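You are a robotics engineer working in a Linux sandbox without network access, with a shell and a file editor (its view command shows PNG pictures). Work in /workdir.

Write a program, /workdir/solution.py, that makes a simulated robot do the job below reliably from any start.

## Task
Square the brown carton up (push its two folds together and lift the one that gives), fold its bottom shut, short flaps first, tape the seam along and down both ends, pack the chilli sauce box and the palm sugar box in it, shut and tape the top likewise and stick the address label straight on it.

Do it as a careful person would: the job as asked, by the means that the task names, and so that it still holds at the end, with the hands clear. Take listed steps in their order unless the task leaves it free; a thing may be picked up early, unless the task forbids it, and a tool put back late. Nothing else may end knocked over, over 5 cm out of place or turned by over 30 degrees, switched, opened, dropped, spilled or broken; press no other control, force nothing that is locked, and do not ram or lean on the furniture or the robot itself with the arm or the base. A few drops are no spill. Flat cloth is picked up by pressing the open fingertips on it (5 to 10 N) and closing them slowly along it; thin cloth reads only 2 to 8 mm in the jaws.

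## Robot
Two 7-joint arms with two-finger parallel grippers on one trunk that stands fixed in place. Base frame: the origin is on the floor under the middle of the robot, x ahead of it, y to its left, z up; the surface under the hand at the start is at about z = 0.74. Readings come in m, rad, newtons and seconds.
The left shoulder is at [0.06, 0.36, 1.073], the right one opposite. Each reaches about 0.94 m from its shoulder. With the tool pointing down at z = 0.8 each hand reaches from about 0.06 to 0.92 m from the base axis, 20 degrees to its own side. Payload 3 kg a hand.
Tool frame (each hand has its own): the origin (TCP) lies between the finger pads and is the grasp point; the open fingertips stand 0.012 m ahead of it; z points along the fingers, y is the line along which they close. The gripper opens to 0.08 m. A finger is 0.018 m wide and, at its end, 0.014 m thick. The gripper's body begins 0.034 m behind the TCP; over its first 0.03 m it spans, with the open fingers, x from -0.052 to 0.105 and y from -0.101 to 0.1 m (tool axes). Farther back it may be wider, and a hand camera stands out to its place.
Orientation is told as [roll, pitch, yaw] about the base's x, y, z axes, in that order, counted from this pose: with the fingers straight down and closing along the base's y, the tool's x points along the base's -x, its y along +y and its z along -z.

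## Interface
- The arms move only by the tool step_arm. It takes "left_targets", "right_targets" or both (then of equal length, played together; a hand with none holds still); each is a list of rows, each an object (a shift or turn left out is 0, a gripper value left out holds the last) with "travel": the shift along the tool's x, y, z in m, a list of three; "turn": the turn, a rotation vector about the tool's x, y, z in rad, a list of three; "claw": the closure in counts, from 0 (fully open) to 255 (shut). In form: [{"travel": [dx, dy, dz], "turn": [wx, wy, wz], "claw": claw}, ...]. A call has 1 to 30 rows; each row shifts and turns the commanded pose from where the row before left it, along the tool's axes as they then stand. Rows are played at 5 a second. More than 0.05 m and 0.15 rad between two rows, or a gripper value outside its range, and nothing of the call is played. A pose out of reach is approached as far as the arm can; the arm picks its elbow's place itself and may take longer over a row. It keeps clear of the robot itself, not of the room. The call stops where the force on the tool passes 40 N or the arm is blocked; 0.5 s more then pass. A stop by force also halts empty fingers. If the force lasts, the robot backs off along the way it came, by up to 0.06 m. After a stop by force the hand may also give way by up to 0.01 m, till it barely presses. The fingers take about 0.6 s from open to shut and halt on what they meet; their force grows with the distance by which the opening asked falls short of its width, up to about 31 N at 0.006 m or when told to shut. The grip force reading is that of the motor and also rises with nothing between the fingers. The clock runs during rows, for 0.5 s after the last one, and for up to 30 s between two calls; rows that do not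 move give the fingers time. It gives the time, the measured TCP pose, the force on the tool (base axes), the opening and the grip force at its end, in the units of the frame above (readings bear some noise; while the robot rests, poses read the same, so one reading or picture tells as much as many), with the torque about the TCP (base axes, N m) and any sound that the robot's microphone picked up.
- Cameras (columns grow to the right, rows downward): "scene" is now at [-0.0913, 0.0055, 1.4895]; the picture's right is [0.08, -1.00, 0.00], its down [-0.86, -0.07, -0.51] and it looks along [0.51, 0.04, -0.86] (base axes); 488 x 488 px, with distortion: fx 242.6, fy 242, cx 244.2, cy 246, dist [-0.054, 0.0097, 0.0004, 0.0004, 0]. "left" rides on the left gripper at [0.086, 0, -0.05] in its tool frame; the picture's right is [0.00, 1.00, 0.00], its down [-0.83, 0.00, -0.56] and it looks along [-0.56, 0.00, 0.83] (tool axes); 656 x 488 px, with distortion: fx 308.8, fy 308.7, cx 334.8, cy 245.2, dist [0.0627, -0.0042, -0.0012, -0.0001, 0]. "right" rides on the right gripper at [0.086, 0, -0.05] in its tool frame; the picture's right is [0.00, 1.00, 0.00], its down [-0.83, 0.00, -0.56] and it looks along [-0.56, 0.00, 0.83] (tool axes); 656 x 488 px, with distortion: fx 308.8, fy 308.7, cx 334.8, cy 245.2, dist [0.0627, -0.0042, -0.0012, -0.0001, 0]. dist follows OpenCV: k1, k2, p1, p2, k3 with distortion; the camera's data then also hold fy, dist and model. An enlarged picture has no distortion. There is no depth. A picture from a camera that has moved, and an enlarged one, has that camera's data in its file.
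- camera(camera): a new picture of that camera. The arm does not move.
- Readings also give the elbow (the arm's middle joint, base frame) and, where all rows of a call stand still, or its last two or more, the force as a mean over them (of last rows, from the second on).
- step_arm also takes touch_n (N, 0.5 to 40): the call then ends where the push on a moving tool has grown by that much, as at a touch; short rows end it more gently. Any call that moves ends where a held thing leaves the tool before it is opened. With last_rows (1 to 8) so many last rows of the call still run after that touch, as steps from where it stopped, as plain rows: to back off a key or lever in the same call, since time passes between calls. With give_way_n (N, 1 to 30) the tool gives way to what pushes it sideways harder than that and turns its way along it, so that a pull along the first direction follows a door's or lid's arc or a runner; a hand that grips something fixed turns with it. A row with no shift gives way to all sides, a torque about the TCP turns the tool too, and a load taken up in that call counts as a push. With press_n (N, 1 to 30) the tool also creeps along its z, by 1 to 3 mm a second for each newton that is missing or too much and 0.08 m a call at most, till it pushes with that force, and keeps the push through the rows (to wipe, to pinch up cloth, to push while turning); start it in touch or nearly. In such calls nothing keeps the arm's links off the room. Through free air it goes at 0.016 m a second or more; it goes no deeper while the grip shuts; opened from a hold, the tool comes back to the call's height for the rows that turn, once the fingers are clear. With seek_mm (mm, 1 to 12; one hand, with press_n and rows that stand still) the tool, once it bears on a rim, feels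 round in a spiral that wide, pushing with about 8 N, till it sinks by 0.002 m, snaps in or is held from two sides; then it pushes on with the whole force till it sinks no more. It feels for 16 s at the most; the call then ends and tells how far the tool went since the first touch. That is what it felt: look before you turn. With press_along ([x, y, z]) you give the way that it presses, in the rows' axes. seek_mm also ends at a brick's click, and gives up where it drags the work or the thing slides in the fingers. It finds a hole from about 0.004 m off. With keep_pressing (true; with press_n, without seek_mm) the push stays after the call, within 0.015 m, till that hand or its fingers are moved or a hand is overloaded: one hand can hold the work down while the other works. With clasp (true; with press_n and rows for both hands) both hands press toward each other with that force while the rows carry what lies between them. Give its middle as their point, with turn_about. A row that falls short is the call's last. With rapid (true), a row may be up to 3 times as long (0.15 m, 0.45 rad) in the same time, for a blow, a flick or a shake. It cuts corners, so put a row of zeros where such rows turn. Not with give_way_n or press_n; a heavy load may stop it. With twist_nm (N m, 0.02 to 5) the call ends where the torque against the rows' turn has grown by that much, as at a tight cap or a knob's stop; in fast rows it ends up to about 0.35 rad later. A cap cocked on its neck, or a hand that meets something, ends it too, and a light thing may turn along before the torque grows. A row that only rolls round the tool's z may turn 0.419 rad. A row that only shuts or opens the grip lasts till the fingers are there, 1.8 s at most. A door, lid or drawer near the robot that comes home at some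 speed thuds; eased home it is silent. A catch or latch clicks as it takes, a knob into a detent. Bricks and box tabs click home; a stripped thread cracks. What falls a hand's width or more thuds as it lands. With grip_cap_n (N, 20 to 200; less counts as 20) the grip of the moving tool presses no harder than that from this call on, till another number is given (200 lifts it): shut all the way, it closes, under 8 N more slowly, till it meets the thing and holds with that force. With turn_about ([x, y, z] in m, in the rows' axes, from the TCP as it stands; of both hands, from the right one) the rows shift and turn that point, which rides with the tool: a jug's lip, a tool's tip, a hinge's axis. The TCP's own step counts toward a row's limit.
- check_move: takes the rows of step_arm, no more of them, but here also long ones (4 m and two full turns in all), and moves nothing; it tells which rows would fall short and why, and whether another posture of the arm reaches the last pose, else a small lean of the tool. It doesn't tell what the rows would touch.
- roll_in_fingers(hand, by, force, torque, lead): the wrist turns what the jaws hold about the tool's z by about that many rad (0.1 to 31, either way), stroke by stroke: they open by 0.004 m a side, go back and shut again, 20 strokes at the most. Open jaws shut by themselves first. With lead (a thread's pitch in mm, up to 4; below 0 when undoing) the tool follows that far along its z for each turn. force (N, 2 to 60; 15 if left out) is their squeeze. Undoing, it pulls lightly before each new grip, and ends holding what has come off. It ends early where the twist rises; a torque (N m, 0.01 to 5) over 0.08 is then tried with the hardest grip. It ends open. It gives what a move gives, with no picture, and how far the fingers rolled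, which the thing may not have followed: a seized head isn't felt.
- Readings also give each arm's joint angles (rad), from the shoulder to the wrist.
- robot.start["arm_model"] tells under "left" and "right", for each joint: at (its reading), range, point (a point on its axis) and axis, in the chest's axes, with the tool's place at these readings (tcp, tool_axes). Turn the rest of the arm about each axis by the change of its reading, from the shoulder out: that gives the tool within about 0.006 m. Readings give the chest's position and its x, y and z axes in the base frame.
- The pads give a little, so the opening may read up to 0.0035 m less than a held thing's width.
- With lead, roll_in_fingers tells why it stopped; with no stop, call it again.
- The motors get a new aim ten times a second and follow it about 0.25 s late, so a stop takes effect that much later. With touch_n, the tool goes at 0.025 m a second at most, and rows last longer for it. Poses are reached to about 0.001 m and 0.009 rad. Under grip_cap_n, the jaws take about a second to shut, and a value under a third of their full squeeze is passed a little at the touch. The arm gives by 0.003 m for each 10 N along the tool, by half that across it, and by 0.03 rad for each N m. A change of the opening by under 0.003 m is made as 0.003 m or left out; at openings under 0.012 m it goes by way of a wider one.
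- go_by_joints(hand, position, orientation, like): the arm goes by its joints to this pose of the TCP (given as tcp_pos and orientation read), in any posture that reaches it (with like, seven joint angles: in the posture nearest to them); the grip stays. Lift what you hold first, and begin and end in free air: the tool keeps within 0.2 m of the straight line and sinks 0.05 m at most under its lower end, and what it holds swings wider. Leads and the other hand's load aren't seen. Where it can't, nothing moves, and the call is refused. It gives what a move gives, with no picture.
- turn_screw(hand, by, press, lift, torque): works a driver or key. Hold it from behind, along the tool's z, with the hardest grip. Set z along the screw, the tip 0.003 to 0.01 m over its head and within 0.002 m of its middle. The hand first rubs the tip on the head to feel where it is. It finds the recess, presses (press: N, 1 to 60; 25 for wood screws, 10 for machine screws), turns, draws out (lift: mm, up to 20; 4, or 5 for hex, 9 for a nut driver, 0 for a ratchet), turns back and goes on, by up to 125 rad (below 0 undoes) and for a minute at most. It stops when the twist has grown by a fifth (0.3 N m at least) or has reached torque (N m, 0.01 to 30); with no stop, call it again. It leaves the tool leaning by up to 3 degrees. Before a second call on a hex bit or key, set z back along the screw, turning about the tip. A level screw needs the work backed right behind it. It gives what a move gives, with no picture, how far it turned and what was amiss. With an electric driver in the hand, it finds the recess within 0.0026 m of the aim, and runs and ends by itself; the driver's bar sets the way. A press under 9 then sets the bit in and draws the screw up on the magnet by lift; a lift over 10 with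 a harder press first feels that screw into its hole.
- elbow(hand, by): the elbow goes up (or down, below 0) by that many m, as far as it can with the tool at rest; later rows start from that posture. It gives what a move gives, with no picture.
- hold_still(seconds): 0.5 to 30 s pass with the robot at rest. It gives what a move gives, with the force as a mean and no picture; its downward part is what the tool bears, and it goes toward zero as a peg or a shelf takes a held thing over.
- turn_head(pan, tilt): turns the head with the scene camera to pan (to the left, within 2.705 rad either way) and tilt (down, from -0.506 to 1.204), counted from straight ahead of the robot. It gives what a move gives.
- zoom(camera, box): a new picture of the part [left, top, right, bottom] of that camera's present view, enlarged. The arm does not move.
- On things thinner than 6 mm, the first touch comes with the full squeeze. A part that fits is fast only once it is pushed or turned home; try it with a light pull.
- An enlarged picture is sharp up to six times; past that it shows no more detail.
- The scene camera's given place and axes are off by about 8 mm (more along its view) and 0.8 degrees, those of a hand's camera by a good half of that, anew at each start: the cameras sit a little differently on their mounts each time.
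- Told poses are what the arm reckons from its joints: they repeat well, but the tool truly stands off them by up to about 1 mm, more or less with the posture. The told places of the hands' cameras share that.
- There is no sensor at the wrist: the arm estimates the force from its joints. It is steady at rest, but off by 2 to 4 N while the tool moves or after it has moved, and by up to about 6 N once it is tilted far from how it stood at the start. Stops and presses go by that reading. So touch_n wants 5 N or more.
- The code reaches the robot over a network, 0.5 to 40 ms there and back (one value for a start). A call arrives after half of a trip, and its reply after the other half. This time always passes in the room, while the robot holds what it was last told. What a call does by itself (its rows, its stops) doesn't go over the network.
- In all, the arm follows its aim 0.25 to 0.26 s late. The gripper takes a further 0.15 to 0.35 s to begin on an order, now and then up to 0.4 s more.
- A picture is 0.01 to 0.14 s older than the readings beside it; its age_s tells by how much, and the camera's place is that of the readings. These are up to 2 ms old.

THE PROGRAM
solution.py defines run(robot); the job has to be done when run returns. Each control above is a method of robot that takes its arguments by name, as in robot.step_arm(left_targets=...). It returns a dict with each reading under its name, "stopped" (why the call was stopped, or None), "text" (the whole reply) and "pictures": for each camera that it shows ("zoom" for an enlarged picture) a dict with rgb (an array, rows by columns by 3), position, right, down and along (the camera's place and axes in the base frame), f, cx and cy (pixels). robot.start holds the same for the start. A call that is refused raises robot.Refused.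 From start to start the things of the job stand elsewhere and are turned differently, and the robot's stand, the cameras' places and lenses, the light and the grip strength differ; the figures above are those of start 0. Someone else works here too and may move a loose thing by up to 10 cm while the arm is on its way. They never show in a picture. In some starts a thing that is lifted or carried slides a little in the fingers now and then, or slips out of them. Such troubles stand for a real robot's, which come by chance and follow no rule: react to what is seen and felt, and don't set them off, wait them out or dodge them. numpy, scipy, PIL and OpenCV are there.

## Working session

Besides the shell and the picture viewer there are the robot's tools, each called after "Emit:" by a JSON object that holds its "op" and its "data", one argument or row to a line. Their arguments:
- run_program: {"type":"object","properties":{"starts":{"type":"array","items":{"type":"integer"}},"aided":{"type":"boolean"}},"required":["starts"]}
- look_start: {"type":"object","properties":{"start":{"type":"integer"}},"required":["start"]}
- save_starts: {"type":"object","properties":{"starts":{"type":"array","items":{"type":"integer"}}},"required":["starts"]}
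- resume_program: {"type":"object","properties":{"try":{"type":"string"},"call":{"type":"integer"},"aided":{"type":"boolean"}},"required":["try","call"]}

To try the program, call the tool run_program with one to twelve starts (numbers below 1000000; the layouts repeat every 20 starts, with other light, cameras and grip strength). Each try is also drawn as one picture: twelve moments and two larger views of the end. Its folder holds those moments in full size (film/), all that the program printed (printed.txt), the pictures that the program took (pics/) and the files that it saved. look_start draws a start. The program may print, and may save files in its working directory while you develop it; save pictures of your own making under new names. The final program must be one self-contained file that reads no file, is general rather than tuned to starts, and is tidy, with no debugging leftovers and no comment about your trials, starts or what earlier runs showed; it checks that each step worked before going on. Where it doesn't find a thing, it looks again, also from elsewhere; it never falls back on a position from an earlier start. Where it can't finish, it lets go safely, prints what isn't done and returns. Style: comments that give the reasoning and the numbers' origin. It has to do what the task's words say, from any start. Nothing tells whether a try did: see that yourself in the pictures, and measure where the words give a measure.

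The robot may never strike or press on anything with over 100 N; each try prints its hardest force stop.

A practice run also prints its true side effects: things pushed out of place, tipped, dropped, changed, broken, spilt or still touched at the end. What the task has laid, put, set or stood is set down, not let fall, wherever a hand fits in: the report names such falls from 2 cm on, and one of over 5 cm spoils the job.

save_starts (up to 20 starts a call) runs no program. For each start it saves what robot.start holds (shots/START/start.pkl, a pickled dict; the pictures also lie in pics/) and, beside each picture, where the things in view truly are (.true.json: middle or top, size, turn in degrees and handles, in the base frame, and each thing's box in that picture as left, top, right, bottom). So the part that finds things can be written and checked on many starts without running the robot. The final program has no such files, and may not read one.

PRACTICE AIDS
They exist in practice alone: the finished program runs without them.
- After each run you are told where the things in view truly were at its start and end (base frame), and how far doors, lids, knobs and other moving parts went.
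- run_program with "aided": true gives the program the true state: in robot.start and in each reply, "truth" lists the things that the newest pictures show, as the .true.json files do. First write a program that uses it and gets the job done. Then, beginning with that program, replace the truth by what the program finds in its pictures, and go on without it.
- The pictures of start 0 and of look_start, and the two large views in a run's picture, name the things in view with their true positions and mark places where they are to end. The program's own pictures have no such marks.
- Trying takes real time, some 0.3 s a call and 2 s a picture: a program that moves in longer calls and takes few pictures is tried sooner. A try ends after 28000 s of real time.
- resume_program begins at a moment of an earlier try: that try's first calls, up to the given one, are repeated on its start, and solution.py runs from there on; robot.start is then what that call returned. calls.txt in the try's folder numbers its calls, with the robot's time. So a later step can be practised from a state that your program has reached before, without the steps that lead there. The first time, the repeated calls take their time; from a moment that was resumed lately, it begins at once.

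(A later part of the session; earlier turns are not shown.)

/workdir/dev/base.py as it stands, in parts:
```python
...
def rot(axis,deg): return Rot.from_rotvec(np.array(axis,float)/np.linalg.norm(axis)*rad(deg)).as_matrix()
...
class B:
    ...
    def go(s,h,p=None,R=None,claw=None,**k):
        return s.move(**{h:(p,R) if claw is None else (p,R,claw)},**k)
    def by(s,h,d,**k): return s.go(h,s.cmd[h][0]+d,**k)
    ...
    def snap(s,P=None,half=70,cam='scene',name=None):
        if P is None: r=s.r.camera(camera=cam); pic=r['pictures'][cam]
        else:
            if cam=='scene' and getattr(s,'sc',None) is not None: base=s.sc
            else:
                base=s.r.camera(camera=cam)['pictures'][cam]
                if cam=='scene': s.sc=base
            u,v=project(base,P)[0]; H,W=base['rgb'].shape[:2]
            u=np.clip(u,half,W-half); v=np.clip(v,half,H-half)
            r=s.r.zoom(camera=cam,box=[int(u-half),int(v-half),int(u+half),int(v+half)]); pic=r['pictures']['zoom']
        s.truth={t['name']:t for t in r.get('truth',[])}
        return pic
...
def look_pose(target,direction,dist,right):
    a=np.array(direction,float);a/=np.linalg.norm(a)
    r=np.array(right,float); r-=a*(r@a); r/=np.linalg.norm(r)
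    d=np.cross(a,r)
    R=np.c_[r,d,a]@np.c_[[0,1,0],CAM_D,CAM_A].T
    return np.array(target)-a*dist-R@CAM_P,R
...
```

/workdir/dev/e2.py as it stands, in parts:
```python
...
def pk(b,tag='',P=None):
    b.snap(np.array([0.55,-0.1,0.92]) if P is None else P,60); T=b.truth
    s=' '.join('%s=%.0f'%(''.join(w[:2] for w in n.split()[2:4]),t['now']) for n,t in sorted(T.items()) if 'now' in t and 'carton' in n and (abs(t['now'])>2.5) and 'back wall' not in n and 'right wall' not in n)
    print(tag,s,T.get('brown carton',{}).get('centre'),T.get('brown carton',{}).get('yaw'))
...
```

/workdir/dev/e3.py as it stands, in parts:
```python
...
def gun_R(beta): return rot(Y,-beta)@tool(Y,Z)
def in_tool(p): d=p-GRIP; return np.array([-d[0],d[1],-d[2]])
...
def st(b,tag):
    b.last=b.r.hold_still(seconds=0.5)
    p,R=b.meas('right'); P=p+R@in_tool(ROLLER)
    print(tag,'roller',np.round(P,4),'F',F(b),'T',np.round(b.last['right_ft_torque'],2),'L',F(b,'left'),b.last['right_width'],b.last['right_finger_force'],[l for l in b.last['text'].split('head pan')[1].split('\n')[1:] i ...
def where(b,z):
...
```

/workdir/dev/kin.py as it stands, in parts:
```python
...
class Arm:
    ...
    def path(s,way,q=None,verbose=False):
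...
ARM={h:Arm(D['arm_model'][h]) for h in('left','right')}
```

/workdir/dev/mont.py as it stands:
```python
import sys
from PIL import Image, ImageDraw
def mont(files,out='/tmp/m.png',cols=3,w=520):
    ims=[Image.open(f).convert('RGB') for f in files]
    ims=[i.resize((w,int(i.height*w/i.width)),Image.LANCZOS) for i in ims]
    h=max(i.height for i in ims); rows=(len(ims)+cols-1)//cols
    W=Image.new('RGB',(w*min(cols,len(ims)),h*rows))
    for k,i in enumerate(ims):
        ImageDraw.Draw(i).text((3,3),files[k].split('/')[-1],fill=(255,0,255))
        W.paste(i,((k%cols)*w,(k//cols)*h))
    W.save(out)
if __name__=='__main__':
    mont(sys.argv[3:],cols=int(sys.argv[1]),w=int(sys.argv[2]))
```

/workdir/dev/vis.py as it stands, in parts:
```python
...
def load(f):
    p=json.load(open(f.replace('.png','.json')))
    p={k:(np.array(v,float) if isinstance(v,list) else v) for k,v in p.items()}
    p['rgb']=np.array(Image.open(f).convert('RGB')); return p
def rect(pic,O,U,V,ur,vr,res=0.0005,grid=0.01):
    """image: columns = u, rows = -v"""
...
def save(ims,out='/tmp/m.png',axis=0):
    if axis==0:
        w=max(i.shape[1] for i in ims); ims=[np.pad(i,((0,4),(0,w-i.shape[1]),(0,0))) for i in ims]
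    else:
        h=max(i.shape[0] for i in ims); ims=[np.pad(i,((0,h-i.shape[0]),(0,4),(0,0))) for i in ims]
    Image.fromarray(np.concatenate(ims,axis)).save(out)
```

```bash
cd /workdir; rm -f /tmp/m.png; python - <<'EOF'
import sys,glob; sys.path.insert(0,'dev')
from vis import *
from base import *
p=load(sorted(glob.glob('runs/034_start21/pics/*left.png'))[-1]); Q=rot(Z,3)
im=rect(p,np.array([0.5365,-0.0895,0.931])+0.124*Q@X,Q@Y,Z,(-0.06,0.06),(-0.11,0.01),res=0.00025)
save([im,load(sorted(glob.glob('runs/034_start21/pics/*zoom.png'))[-1])['rgb']],axis=1)
EOF
```

```text
(no output)
```

View /tmp/m.png

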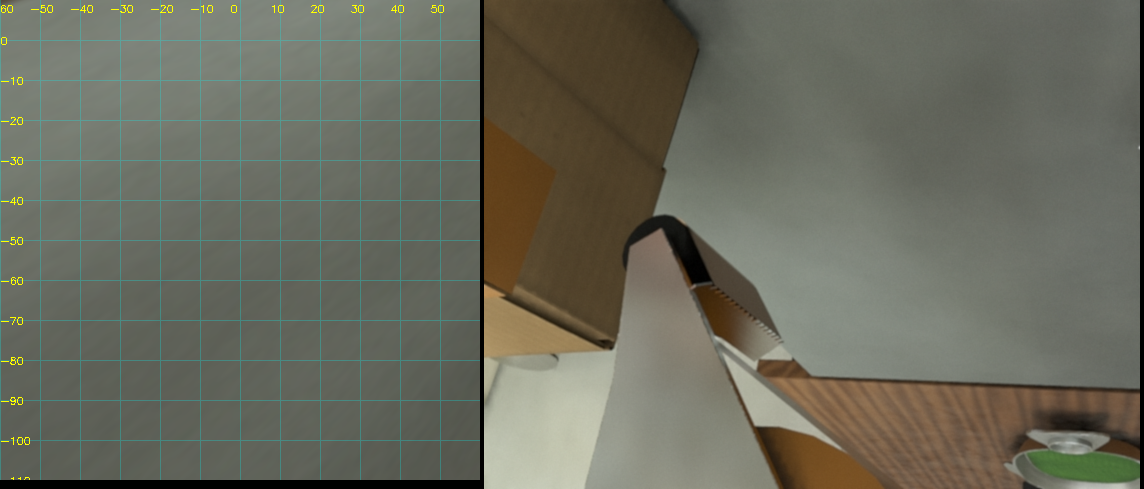

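```bash
cd /workdir; rm -f /tmp/m.png; python - <<'EOF'
import sys,glob; sys.path.insert(0,'dev')
from vis import *
from base import *
p=load(sorted(glob.glob('runs/034_start21/pics/*left.png'))[-1]); Q=rot(Z,7.8)
im=rect(p,np.array([0.509,-0.072,0.931]),Q@Y,Z,(-0.1,0.1),(-0.13,0.02),res=0.0003)
save([im,p['rgb']],axis=1)
EOF
```

```text
(no output)
```

View /tmp/m.png

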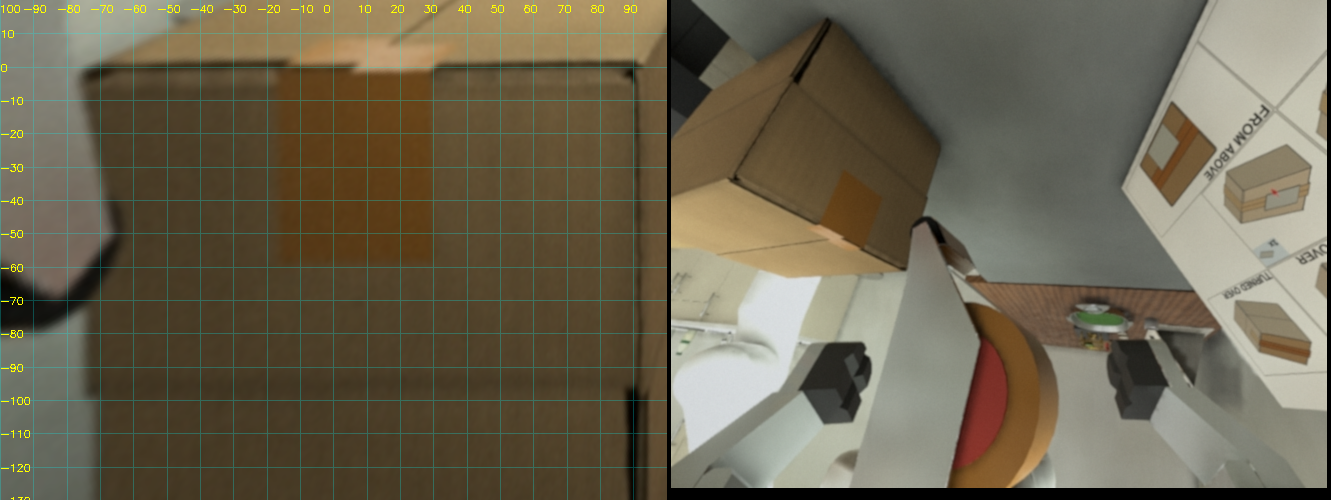

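```bash
cd /workdir; python - <<'EOF'
import json,glob
for n in range(20):
    T={}
    for f in glob.glob(f'shots/{n}/pics/*.true.json')+glob.glob(f'shots/{n}/*.true.json'):
        d=json.load(open(f)); d=d if isinstance(d,list) else d.get('things',d)
        for t in d: T[t['name']]=t
    f=lambda k:'%5.2f %5.2f %4.0f'%(*T[k]['centre'][:2],T[k].get('yaw',0)) if k in T else '      ?         '
    print('%2d'%n,' | '.join(f(k) for k in('brown carton','chilli sauce box','palm sugar box','label feeder','red tape gun','leaflet')),[k for k in T if not any(w in k for w in('carton','chilli','sugar','label','gun','leaflet'))])
    if 'leaflet' in T: L=T['leaflet']
print(L)
EOF
```

```text
 0  0.43 -0.04  -68 |  0.46  0.19    8 |  0.47  0.34 -175 |  0.67  0.19 -116 |  0.59 -0.51   16 |  0.78 -0.17  -93 ['jar lid']
 1  0.57 -0.04  -82 |  0.49  0.15    1 |  0.53  0.33   56 |  0.70  0.22  -98 |  0.69 -0.48   22 |  0.90 -0.09 -103 []
 2  0.58 -0.10  -88 |  0.61  0.18  -94 |  0.52  0.25  -85 |  0.81  0.12 -110 |       ?          |       ?          []
 3  0.60 -0.14  -90 |  0.53  0.06   26 |  0.55  0.26 -136 |  0.75  0.10  -90 |       ?          |       ?          []
 4  0.60 -0.14  -90 |  0.50  0.04   -7 |  0.49  0.19 -154 |  0.75  0.10  -90 |  0.62 -0.57   10 |       ?          []
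 5  0.58 -0.12  -85 |  0.56  0.12  170 |  0.58  0.23   10 |  0.75  0.15  -90 |  0.62 -0.52   10 |       ?          []
 6  0.71 -0.21 -113 |  0.72 -0.01 -163 |  0.58  0.21  112 |  0.78  0.16 -122 |       ?          |       ?          []
 7  0.54 -0.05  -89 |  0.48  0.16   -4 |  0.49  0.28   49 |  0.69  0.26 -125 |  0.65 -0.43    4 |  0.92 -0.05  -90 []
 8  0.57 -0.08  -80 |  0.49  0.14    1 |  0.52  0.32  105 |  0.68  0.23  -90 |  0.62 -0.46   30 |  0.92 -0.21  -85 []
 9  0.56 -0.14  -90 |  0.46  0.07   -9 |  0.46  0.25 -133 |  0.70  0.10  -90 |  0.57 -0.57   10 |  0.91 -0.23  -90 []
10  0.60 -0.24  -90 |  0.55 -0.04    2 |  0.62  0.13   -1 |  0.75  0.01  -90 |       ?          |       ?          []
11  0.55 -0.16  -76 |  0.55  0.03   -5 |  0.56  0.22  -96 |  0.79  0.02  -74 |       ?          |  0.96 -0.31  -75 []
12  0.45 -0.21  -97 |  0.46 -0.00  173 |  0.50  0.16  -67 |  0.67  0.06 -115 |  0.57 -0.56    7 |  0.86 -0.32  -85 []
13  0.56 -0.19  -99 |  0.49 -0.00    8 |  0.56  0.20   94 |  0.68  0.14  -77 |       ?          |       ?          []
14  0.59 -0.18 -105 |  0.51  0.03   23 |  0.48  0.19 -138 |  0.73  0.04 -104 |       ?          |       ?          []
15  0.56 -0.21  -79 |  0.55  0.01   30 |  0.58  0.24 -138 |  0.82  0.05  -90 |  0.64 -0.57   13 |       ?          []
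16  0.51 -0.20  -77 |  0.47  0.05    4 |  0.53  0.14   -6 |  0.71  0.06 -123 |  0.65 -0.63   28 |       ?          []
17  0.57 -0.23  -76 |  0.45  0.07  100 |  0.64  0.18   26 |  0.67  0.01  -73 |  0.57 -0.65   -8 |       ?          ['jar lid']
18  0.56 -0.17 -118 |  0.46  0.09  -13 |  0.57  0.27 -123 |  0.65  0.06  -83 |  0.62 -0.54    2 |  0.87 -0.21  -80 []
19  0.52 -0.26  -78 |  0.40 -0.05  -36 |  0.47  0.14  -18 |  0.58  0.02  -86 |  0.52 -0.62   13 |  0.83 -0.26  -77 []
{'name': 'leaflet', 'centre': [0.83, -0.256, 0.873], 'size': [0.42, 0.193, 0.265], 'yaw': -77.0, 'tilt': 0, 'foot_top_z': [0.74, 1.005], 'box': [-13, 218, 304, 504]}
```

```bash
cd /workdir; cat > /tmp/m.py <<'EOF'
def run(robot):
    b=B(robot)
    c=np.array([0.5365,-0.0895,0.931]); Q=rot(Z,3); e=Q@X
    def gp(x,z,beta):
        R=Q@gun_R(beta); return (c+x*e+z*Z-R@in_tool(ROLLER),R)
    def seq(L,v=0.004):
        for a in L:
            ok=b.go('right',*gp(*a),v=v,w=0.06); st(b,a)
    b.go('right',*gp(0.145,-0.045,-35),v=0.01); st(b,'free')
    seq([(0.129,-0.045,-35)],0.002)
    seq([(0.129,-0.025,-35),(0.129,-0.005,-35),(0.136,0.008,-30),(0.132,0.02,-15),(0.112,0.018,0),(0.11,0.008,0),(0.06,0.008,5)])
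    b.by('left',0.04*Z,v=0.01); b.by('left',0.2*Y+0.03*Z)
    b.go('left',*look_pose(c-0.12*X,[-0.1,-1,-0.25],0.3,[1,0,0]),claw=0)
    seq([(0.0,0.008,20),(-0.06,0.008,40),(-0.11,0.008,55)]); pk(b); b.snap(cam='left')
    seq([(-0.122,0.008,55),(-0.131,0.003,58),(-0.135,-0.006,60)]); pk(b); b.snap(cam='left')
    seq([(-0.133,-0.03,60),(-0.131,-0.055,60)]); pk(b); b.snap(cam='left')
    for be in(50,42,35,28):
        seq([(-0.131,-0.058,be)]); pk(b); b.snap(c-0.124*X-0.04*Z,90,'left')
    seq([(-0.16,-0.06,35)]); b.snap(cam='left'); pk(b)
EOF
sed -i "s/print(tag,'roller',np.round(P,4),'F',F(b),'T',np.round(b.last\['right_ft_torque'\],2),'L',F(b,'left'),b.last\['right_width'\],b.last\['right_finger_force'\],/print(tag,np.round(P,4),'F',F(b),b.last['right_width'],*/" dev/e3.py
cat dev/base.py dev/e2.py dev/e3.py /tmp/m.py > solution.py
```

```text
(no output)
```

Emit:
{"op": "resume_program", "data": {
  "try": "030_start21",
  "call": 81,
  "aided": true
}}

```text
start 21: the program ran to its end; ended at 215 s after 69 calls; force stops 0; side effects: kit tape gun is still touched; picture: runs/035_start21/film.png
truly, at the start (base frame, m): brown carton middle [0.568, -0.043, 0.742], turned -82.0 degrees; chilli sauce box middle [0.486, 0.154, 0.775], turned 1.0 degrees; brown carton inside top [0.524, -0.049, 0.828], turned -82.0 degrees; palm sugar box middle [0.529, 0.325, 0.765], turned 56.0 degrees; address label middle [0.673, 0.227, 0.815], turned -98.0 degrees; label feeder middle [0.699, 0.223, 0.777], turned -98.0 degrees; brown carton back wall middle [0.592, -0.211, 0.752], turned to 178.0 degrees (shut 90.0, open 0.0); brown carton back top flap middle [0.685, -0.198, 0.752], turned to 0.0 degrees (shut 90.0, open 0.0); brown carton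 front top flap middle [0.661, -0.029, 0.742], turned to 0.0 degrees (shut 90.0, open 0.0); brown carton left wall middle [0.564, -0.008, 0.749], turned to 2.0 degrees (shut 90.0, open 0.0); brown carton left top flap middle [0.653, 0.005, 0.749], turned to 0.0 degrees (shut 90.0, open 0.0); brown carton back bottom flap middle [0.499, -0.224, 0.752], turned to 0.0 degrees (shut 90.0, open 0.0); leaflet middle [0.899, -0.094, 0.873], turned -103.0 degrees; brown carton front bottom flap middle [0.476, -0.056, 0.742], turned to 0.0 degrees (shut 90.0, open 0.0); brown carton left bottom flap middle [0.474, -0.02, 0.749], turned to 0.0 degrees (shut 90.0, open 0.0); jar lid middle [0.615, 0.67, 0.755], turned -90.0 degrees
truly, at the end (base frame, m): brown carton middle [0.536, -0.002, 0.876], turned -177.0 degrees; chilli sauce box middle [0.483, 0.155, 0.775], turned 2.0 degrees; brown carton inside top [0.54, -0.089, 0.921], turned -177.0 degrees; palm sugar box middle [0.529, 0.325, 0.765], turned 56.0 degrees; address label middle [0.673, 0.227, 0.815], turned -98.0 degrees; red tape gun middle [0.346, -0.097, 1.039], turned 13.0 degrees; brown carton right bottom flap middle [0.458, -0.094, 0.923], turned to 90.0 degrees (shut 90.0, open 0.0); brown carton right wall middle [0.415, -0.095, 0.876], turned to 87.7 degrees (shut 90.0, open 0.0); brown carton front bottom flap middle [0.538, -0.045, 0.927], turned to 90.3 degrees (shut 90.0, open 0.0); brown carton back bottom flap middle [0.535, -0.133, 0.927], turned to 90.1 degrees (shut 90.0, open 0.0); brown carton left bottom flap middle [0.615, -0.084, 0.923], turned to 90.0 degrees (shut 90.0, open 0.0); brown carton right top flap middle [0.415, -0.095, 0.786], turned to 0.1 degrees (shut 90.0, open 0.0);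 brown carton front top flap middle [0.536, -0.003, 0.783], turned to 1.4 degrees (shut 90.0, open 0.0); brown carton back wall middle [0.537, -0.176, 0.876], turned to 92.3 degrees (shut 90.0, open 0.0); brown carton left top flap middle [0.658, -0.083, 0.787], turned to 0.1 degrees (shut 90.0, open 0.0); label feeder middle [0.699, 0.223, 0.777], turned -98.0 degrees
truly, parts that move: brown carton back wall turns from 90 (shut) to 0 (open) degrees: 178 at the start, 92.3 to 178 on the way, 92.3 at the end; brown carton back top flap turns from 90 (shut) to 0 (open) degrees: 0 at the start, -0.4 to 0.3 on the way, -0.4 at the end; brown carton front top flap turns from 90 (shut) to 0 (open) degrees: 0 at the start, 0 to 1.4 on the way, 1.4 at the end; brown carton left wall turns from 90 (shut) to 0 (open) degrees: 2 at the start, 2 to 87.7 on the way, 87.7 at the end; brown carton left top flap turns from 90 (shut) to 0 (open) degrees: 0 at the start, 0 to 0.1 on the way, 0.1 at the end; brown carton back bottom flap turns from 90 (shut) to 0 (open) degrees: 0 at the start, 0 to 90.3 on the way, 90.1 at the end; brown carton front bottom flap turns from 90 (shut) to 0 (open) degrees: 0 at the start, 0 to 90.3 on the way, 90.3 at the end; brown carton left bottom flap turns from 90 (shut) to 0 (open) degrees: 0 at the start, 0 to 90 on the way, 90 at the end
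] 0.0223
(0.129, -0.025, -35) [ 0.6687 -0.0828  0.9047] F [ 3.1 -4.5 -5.7] 0.0223
(0.129, -0.005, -35) [ 0.6685 -0.0823  0.9245] F [ 3.7 -4.8 -6. ] 0.0223
(0.136, 0.008, -30) [ 0.6726 -0.0809  0.9403] F [ 0.8 -5.6 -5.5] 0.0221
(0.132, 0.02, -15) [ 0.6686 -0.082   0.9521] F [ 1.  -4.9 -6. ] 0.0221
(0.112, 0.018, 0) [ 0.6481 -0.0835  0.9505] F [ 0.2 -4.8 -5.2] 0.0221
(0.11, 0.008, 0) [ 0.6462 -0.0827  0.9414] F [ 1.6 -4.6  1.4] 0.0221
(0.06, 0.008, 5) [ 0.5961 -0.0853  0.9418] F [-0.1 -5.7  0.5] 0.0221
(0.0, 0.008, 20) [ 0.5379 -0.089   0.9414] F [ 0.8 -5.1  1.2] 0.0221
(-0.06, 0.008, 40) [ 0.4779 -0.0921  0.9415] F [ 0.6 -5.  -2.4] 0.0221
(-0.11, 0.008, 55) [ 0.4315 -0.0932  0.9418] F [ 0.8 -5.9 -1.7] 0.0221
 babo=90 frbo=90 lebo=90 lewa=88 ribo=90 [0.536, -0.003, 0.876] -177.0
OFF right [0.0163 0.0025 0.0023] 0.005 ['stops so far: 1, the hardest at 40 N']
(-0.122, 0.008, 55) [ 0.4315 -0.0932  0.9418] F [ 0.8 -5.9 -1.8] 0.0221
OFF right [0.031  0.0039 0.0143] 0.049 ['stops so far: 1, the hardest at 40 N']
(-0.131, 0.003, 58) [ 0.4305 -0.0927  0.9417] F [ 0.  -6.  -1.1] 0.0221
OFF right [0.0389 0.0051 0.0261] 0.07 ['stops so far: 1, the hardest at 40 N']
(-0.135, -0.006, 60) [ 0.4318 -0.0911  0.9414] F [ 0.9 -6.1  0. ] 0.0221
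 babo=90 frbo=90 lebo=90 lewa=88 ribo=90 [0.536, -0.003, 0.876] -177.0
OFF right [0.0365 0.0049 0.0472] 0.06 ['stops so far: 1, the hardest at 40 N']
(-0.133, -0.03, 60) [ 0.4327 -0.0904  0.9399] F [ 0.4 -5.8  1.6] 0.0221
OFF right [0.0331 0.0054 0.0682] 0.059 ['stops so far: 1, the hardest at 40 N']
(-0.131, -0.055, 60) [ 0.4314 -0.0894  0.936 ] F [ 0.  -5.5  1.9] 0.0226
 babo=90 frbo=90 lebo=90 lewa=88 ribo=90 [0.536, -0.003, 0.876] -177.0
OFF right [0.0098 0.004  0.0375] 0.095 ['heard: rip\nstops so far: 1, the hardest at 40 N']
(-0.131, -0.058, 50) [ 0.4283 -0.0895  0.9223] F [-0.4 -4.7  1.9] 0.0245
 babo=90 frbo=90 lebo=90 lewa=88 ribo=90 [0.536, -0.003, 0.876] -177.0
(-0.131, -0.058, 42) [ 0.4119 -0.0976  0.8785] F [ 0.3 -6.4  7.9] 0.0336
 babo=90 frbo=90 lebo=90 lewa=88 ribo=90 [0.536, -0.003, 0.876] -177.0
(-0.131, -0.058, 35) [ 0.414  -0.0956  0.8788] F [-0.4 -7.6 10.1] 0.0353
 babo=90 frbo=90 lebo=90 lewa=88 ribo=90 [0.536, -0.002, 0.876] -177.0
(-0.131, -0.058, 28) [ 0.4149 -0.0944  0.8785] F [-1.5 -5.8 13.4] 0.0377
 babo=90 frbo=90 lebo=90 lewa=88 ribo=90 [0.536, -0.002, 0.876] -177.0
(-0.16, -0.06, 35) [ 0.378  -0.0978  0.8719] F [ 0.  -4.6  3.4] 0.0379
 babo=90 frbo=90 lebo=90 lewa=88 ribo=90 [0.536, -0.002, 0.876] -177.0
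```

```bash
cd /workdir; rm -f /tmp/m.png; ls runs/035_start21/pics/*png | tr '\n' ' '; python dev/mont.py 4 400 $(ls runs/035_start21/pics/*png | tail -18 | grep -v left | tail -12)
```

```text
runs/035_start21/pics/138_scene.png runs/035_start21/pics/139_zoom.png runs/035_start21/pics/140_left.png runs/035_start21/pics/147_zoom.png runs/035_start21/pics/148_left.png runs/035_start21/pics/153_zoom.png runs/035_start21/pics/154_left.png runs/035_start21/pics/158_zoom.png runs/035_start21/pics/159_left.png runs/035_start21/pics/160_zoom.png runs/035_start21/pics/163_zoom.png runs/035_start21/pics/164_left.png runs/035_start21/pics/165_zoom.png runs/035_start21/pics/168_zoom.png runs/035_start21/pics/169_left.png runs/035_start21/pics/170_zoom.png runs/035_start21/pics/173_zoom.png runs/035_start21/pics/174_left.png runs/035_start21/pics/175_zoom.png runs/035_start21/pics/179_left.png runs/035_start21/pics/180_zoom.png 
```

View /tmp/m.png

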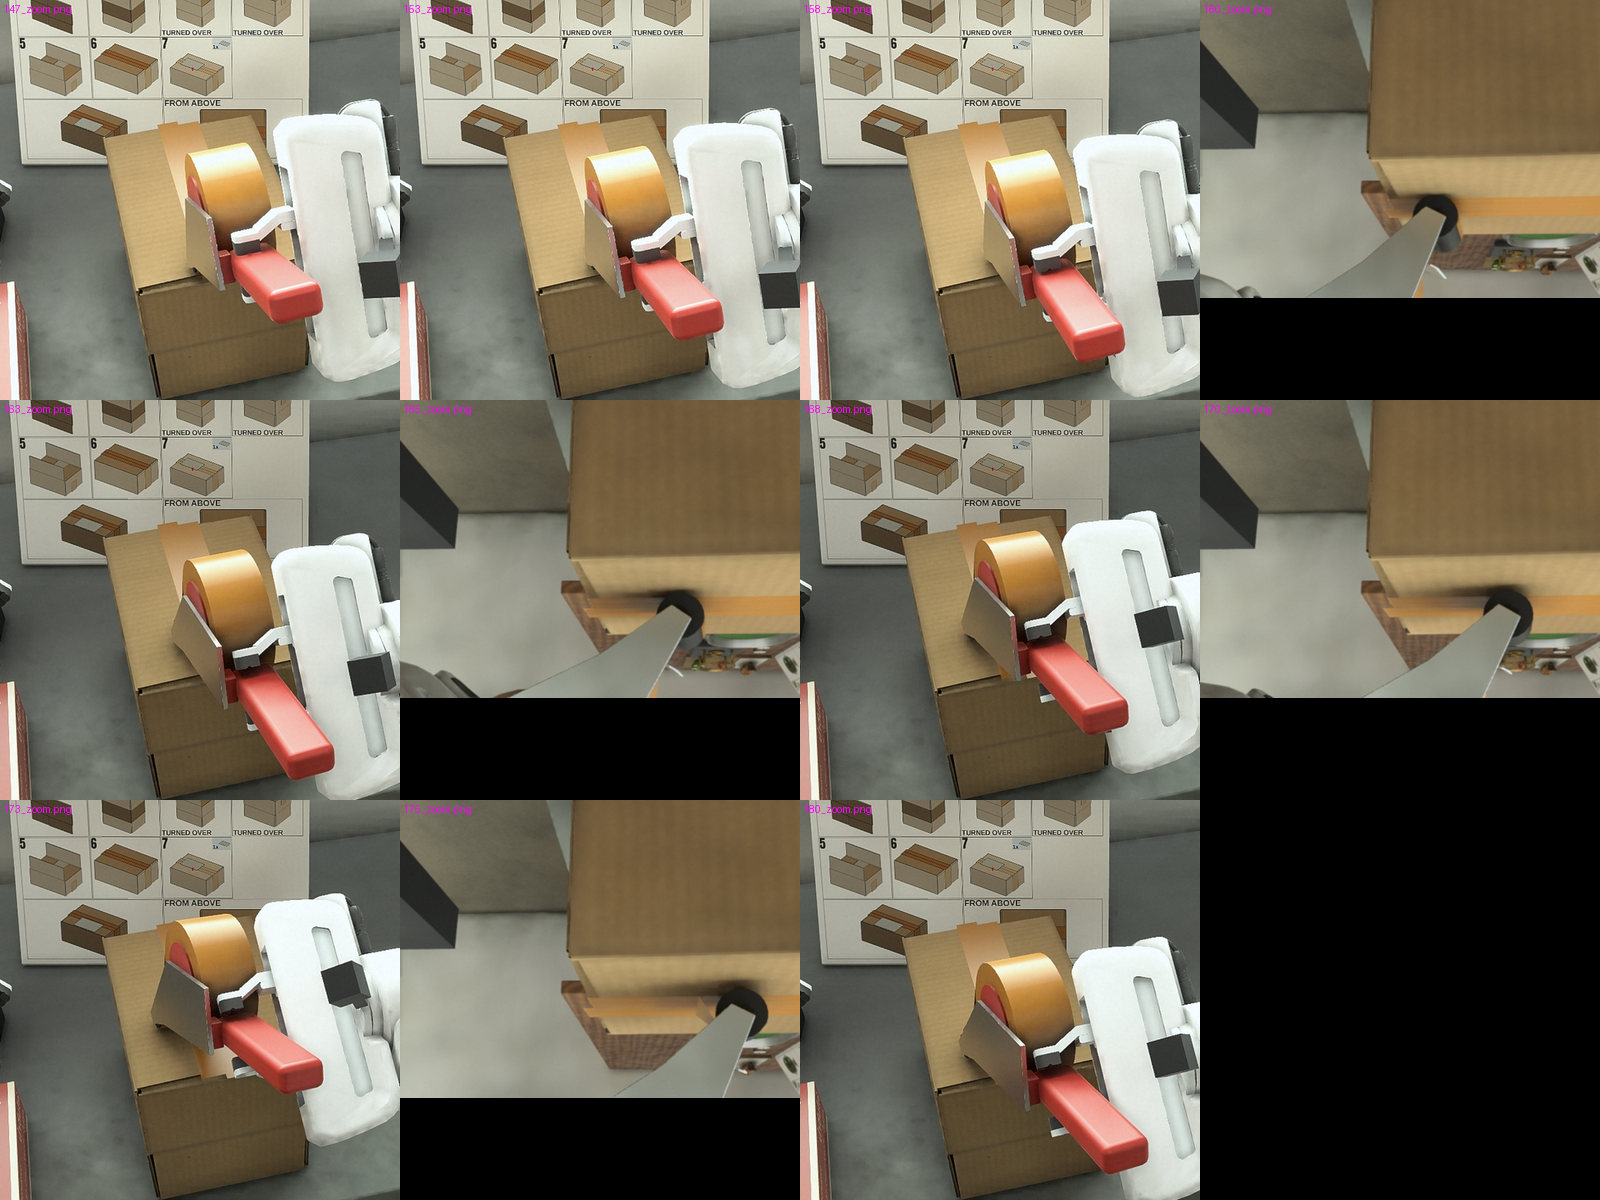

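```bash
cd /workdir; rm -f /tmp/m.png; ls shots/0 shots/0/pics 2>/dev/null | tr '\n' ' '; python - <<'EOF'
import sys,glob,pickle; sys.path.insert(0,'dev')
from vis import *
from base import *
ims=[]
for n in range(20):
    p=pickle.load(open(f'shots/{n}/start.pkl','rb'))['pictures']['scene']
    im=rect(p,[0,0,0.74],-Y,X,(-0.75,0.95),(0.2,1.2),res=0.0044,grid=0.2); cv2.putText(im,str(n),(330,215),0,.7,(255,0,255),2); ims.append(im)
save([np.concatenate(ims[i:i+4],1) for i in range(0,20,4)])
EOF
```

```text
shots/0: pics start.pkl  shots/0/pics: 000_left.json 000_left.png 000_left.true.json 000_right.json 000_right.png 000_right.true.json 000_scene.json 000_scene.png 000_scene.true.json 
```

View /tmp/m.png

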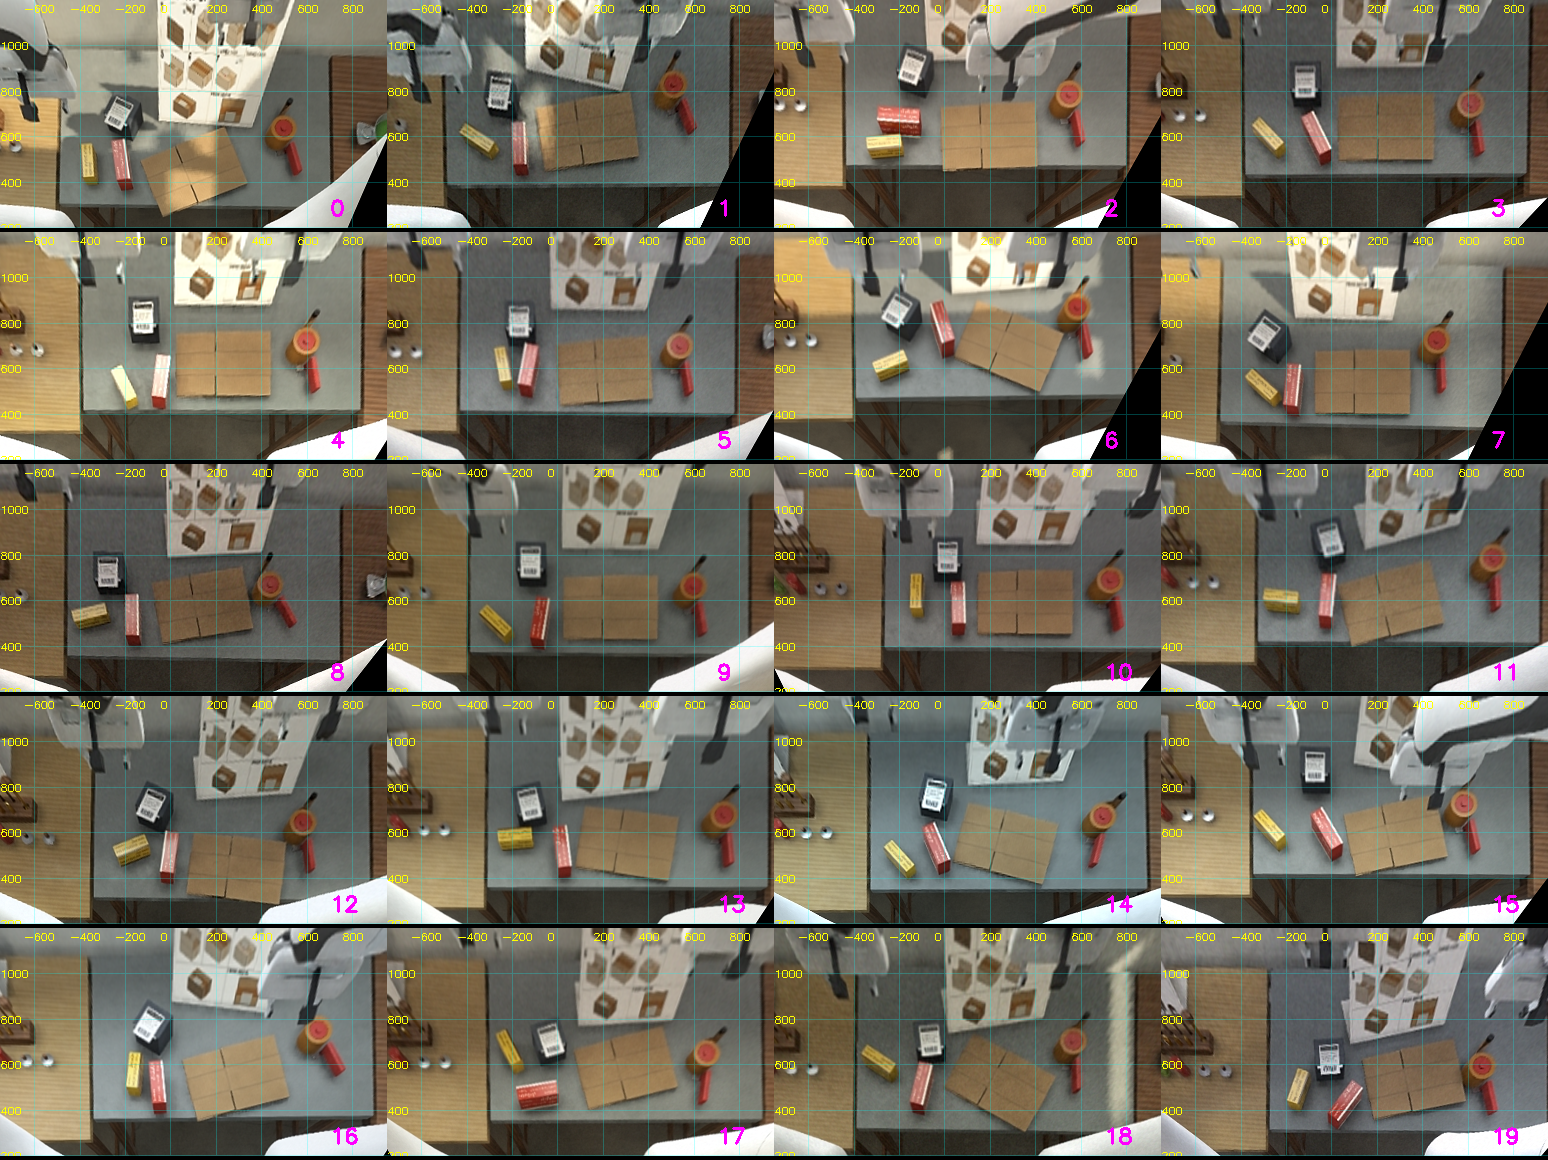

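```bash
cd /workdir; head -24 runs/019_start1/printed.txt | cut -c1-170 | sed 's/babofl=[-0-9]* batofl=[-0-9]* //; s/frbofl.*lewa/lewa/; s/ribofl.*riwa=[0-9]*//'; python - <<'EOF'
import sys; sys.path.insert(0,'/workdir/dev')
from kin import *
exec(open('/workdir/dev/e3.py').read())
print(ARM['right'].lim)
c=np.array([0.5365,-0.0895,0.931]); Q=rot(Z,3); e=Q@X
def gp(x,z,beta):
    R=Q@gun_R(beta); return (c+x*e+z*Z-R@in_tool(ROLLER),R)
ARM['right'].path([gp(0.1,0.008,0),gp(-0.06,0.008,40),gp(-0.105,0.01,55),gp(-0.13,-0.05,55)],verbose=True)
EOF
```

```text
 t9 l: [0.551 0.084 0.754] F[-3.8, 17.3, 5.2] w0.0611 r: [ 0.609 -0.338  0.753] F[3.6, -18.9, 0.7] w0.0611
(0, 5) t10 l: [0.551 0.083 0.773] F[-3.0, 17.1, 0.2] w0.0611 r: [ 0.608 -0.338  0.754] F[3.1, -18.5, -0.5] w0.0611
(0, 15) t12 l: [0.552 0.076 0.813] F[-1.5, 17.4, 2.3] w0.0611 r: [ 0.609 -0.34   0.755] F[2.6, -18.6, -0.2] w0.0611
(0, 30) t13 l: [0.556 0.054 0.872] F[-0.9, 14.6, 6.7] w0.0611 r: [ 0.609 -0.341  0.755] F[3.1, -17.4, -0.3] w0.0611
(10, 40) t15 l: [0.562 0.077 0.903] F[-0.8, 9.2, 4.8] w0.0611 r: [ 0.598 -0.297  0.779] F[0.7, -11.5, 0.1] w0.0611
(20, 50) t17 l: [0.568 0.1   0.927] F[0.7, 4.9, 1.6] w0.0611 r: [ 0.584 -0.241  0.805] F[0.2, -7.5, 1.2] w0.0611
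(35, 60) t19 l: [0.57  0.116 0.945] F[1.2, 2.0, -1.0] w0.0611 r: [ 0.57  -0.17   0.838] F[-2.5, -2.9, -1.3] w0.0611
 bawa=84 lewa=96  ('brown', [0.571, 0.036, 0.842]) ('back', [0.571, -0.099, 0.951]) -90.0
(52, 70) t20 l: [0.57  0.081 0.96 ] F[0.4, 2.7, 1.1] w0.0611 r: [ 0.57  -0.137  0.871] F[0.8, -3.2, -2.5] w0.0611
 bawa=58 lewa=122  ('brown', [0.572, 0.017, 0.85]) ('back', [0.572, -0.081, 0.993]) -90.0
(68, 77) t22 l: [0.574 0.068 0.971] F[-0.5, 32.4, 16.6] w0.0611 r: [ 0.573 -0.113  0.886] F[1.6, -33.1, -18.2] w0.0611
 bawa=45 lewa=135  ('brown', [0.575, 0.013, 0.859]) ('back', [0.575, -0.063, 1.014]) -91.0
(50, 70) t24 l: [0.57  0.08  0.956] F[0.4, 2.3, -0.9] w0.0611 r: [ 0.57  -0.142  0.867] F[-0.2, -2.0, -1.6] w0.0611
 bawa=60 lewa=120  ('brown', [0.571, 0.023, 0.853]) ('back', [0.571, -0.089, 0.986]) -90.0
(30, 68) t25 l: [0.57  0.088 0.954] F[0.3, 1.7, -0.4] w0.0611 r: [ 0.57  -0.179  0.826] F[0.0, -1.8, 0.1] w0.0611
 bawa=82 lewa=98  ('brown', [0.571, 0.027, 0.852]) ('back', [0.57, -0.123, 0.94]) -90.0
(15, 75) t27 l: [0.57  0.061 0.963] F[0.1, 1.5, -1.6] w0.0611 r: [ 0.57  -0.197  0.784] F[0.2, -1.6, -1.8] w0.0611
 bawa=92 lewa=88  ('brown', [0.571, 0.016, 0.859]) ('back', [0.571, -0.154, 0.896]) -90.0
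(6, 84) t28 l: [0.571 0.031 0.965] F[1.6, 14.6, -1.8] w0.0611 r: [ 0.571 -0.203  0.759] F[-0.7, 0.4, -0.6] w0.0611
 bawa=97 lewa=83  ('brown', [0.572, 0.002, 0.863]) ('back', [0.571, -0.171, 0.863]) -91.0
 t33 l: [0.57  0.024 0.966] F[0.9, 0.8, -1.4] w0.0611 r: [ 0.57  -0.199  0.89 ] F[1.7, -2.1, -0.9] w0.0801
right in bawa=95 lewa=85  ('brown', [0.571, -0.002, 0.863]) ('back', [0.571, -0.175, 0.863]
left in bawa=90 lewa=90  ('brown', [0.571, -0.015, 0.863]) ('back', [0.569, -0.189, 0.864])
clasp t38 l: [ 0.57  -0.001  0.893] F[-1.5, 19.2, 14.3] w0.0801 r: [ 0.571 -0.203  0.891] F[-1.0, -22.2, 1.7] w0.0801
[[-2.86234  2.86234]
 [-1.72788  1.72788]
 [-2.86234  2.86234]
 [ 0.10472  3.03687]
 [-2.86234  2.86234]
 [-0.57596  3.12414]
 [-3.64774  2.07694]]
  p [ 0.669 -0.083  1.122] err 0.000 q [-0.    0.39  0.15  1.82  1.57  1.47  0.94] elbow [ 0.25 -0.35  1.33]
  p [ 0.384 -0.098  1.1  ] err 0.000 q [ 0.01 -0.37  0.17  2.78  1.7   1.54  0.03] elbow [ 0.02 -0.35  1.4 ]
  p [ 0.3   -0.102  1.073] err 0.003 q [ 0.13 -0.6   0.11  3.04  1.74  1.51 -0.26] elbow [-0.05 -0.37  1.38]
  p [ 0.275 -0.103  1.013] err 0.050 q [ 0.27 -0.44 -0.01  3.04  1.75  1.47 -0.49] elbow [ 0.   -0.38  1.39]
```

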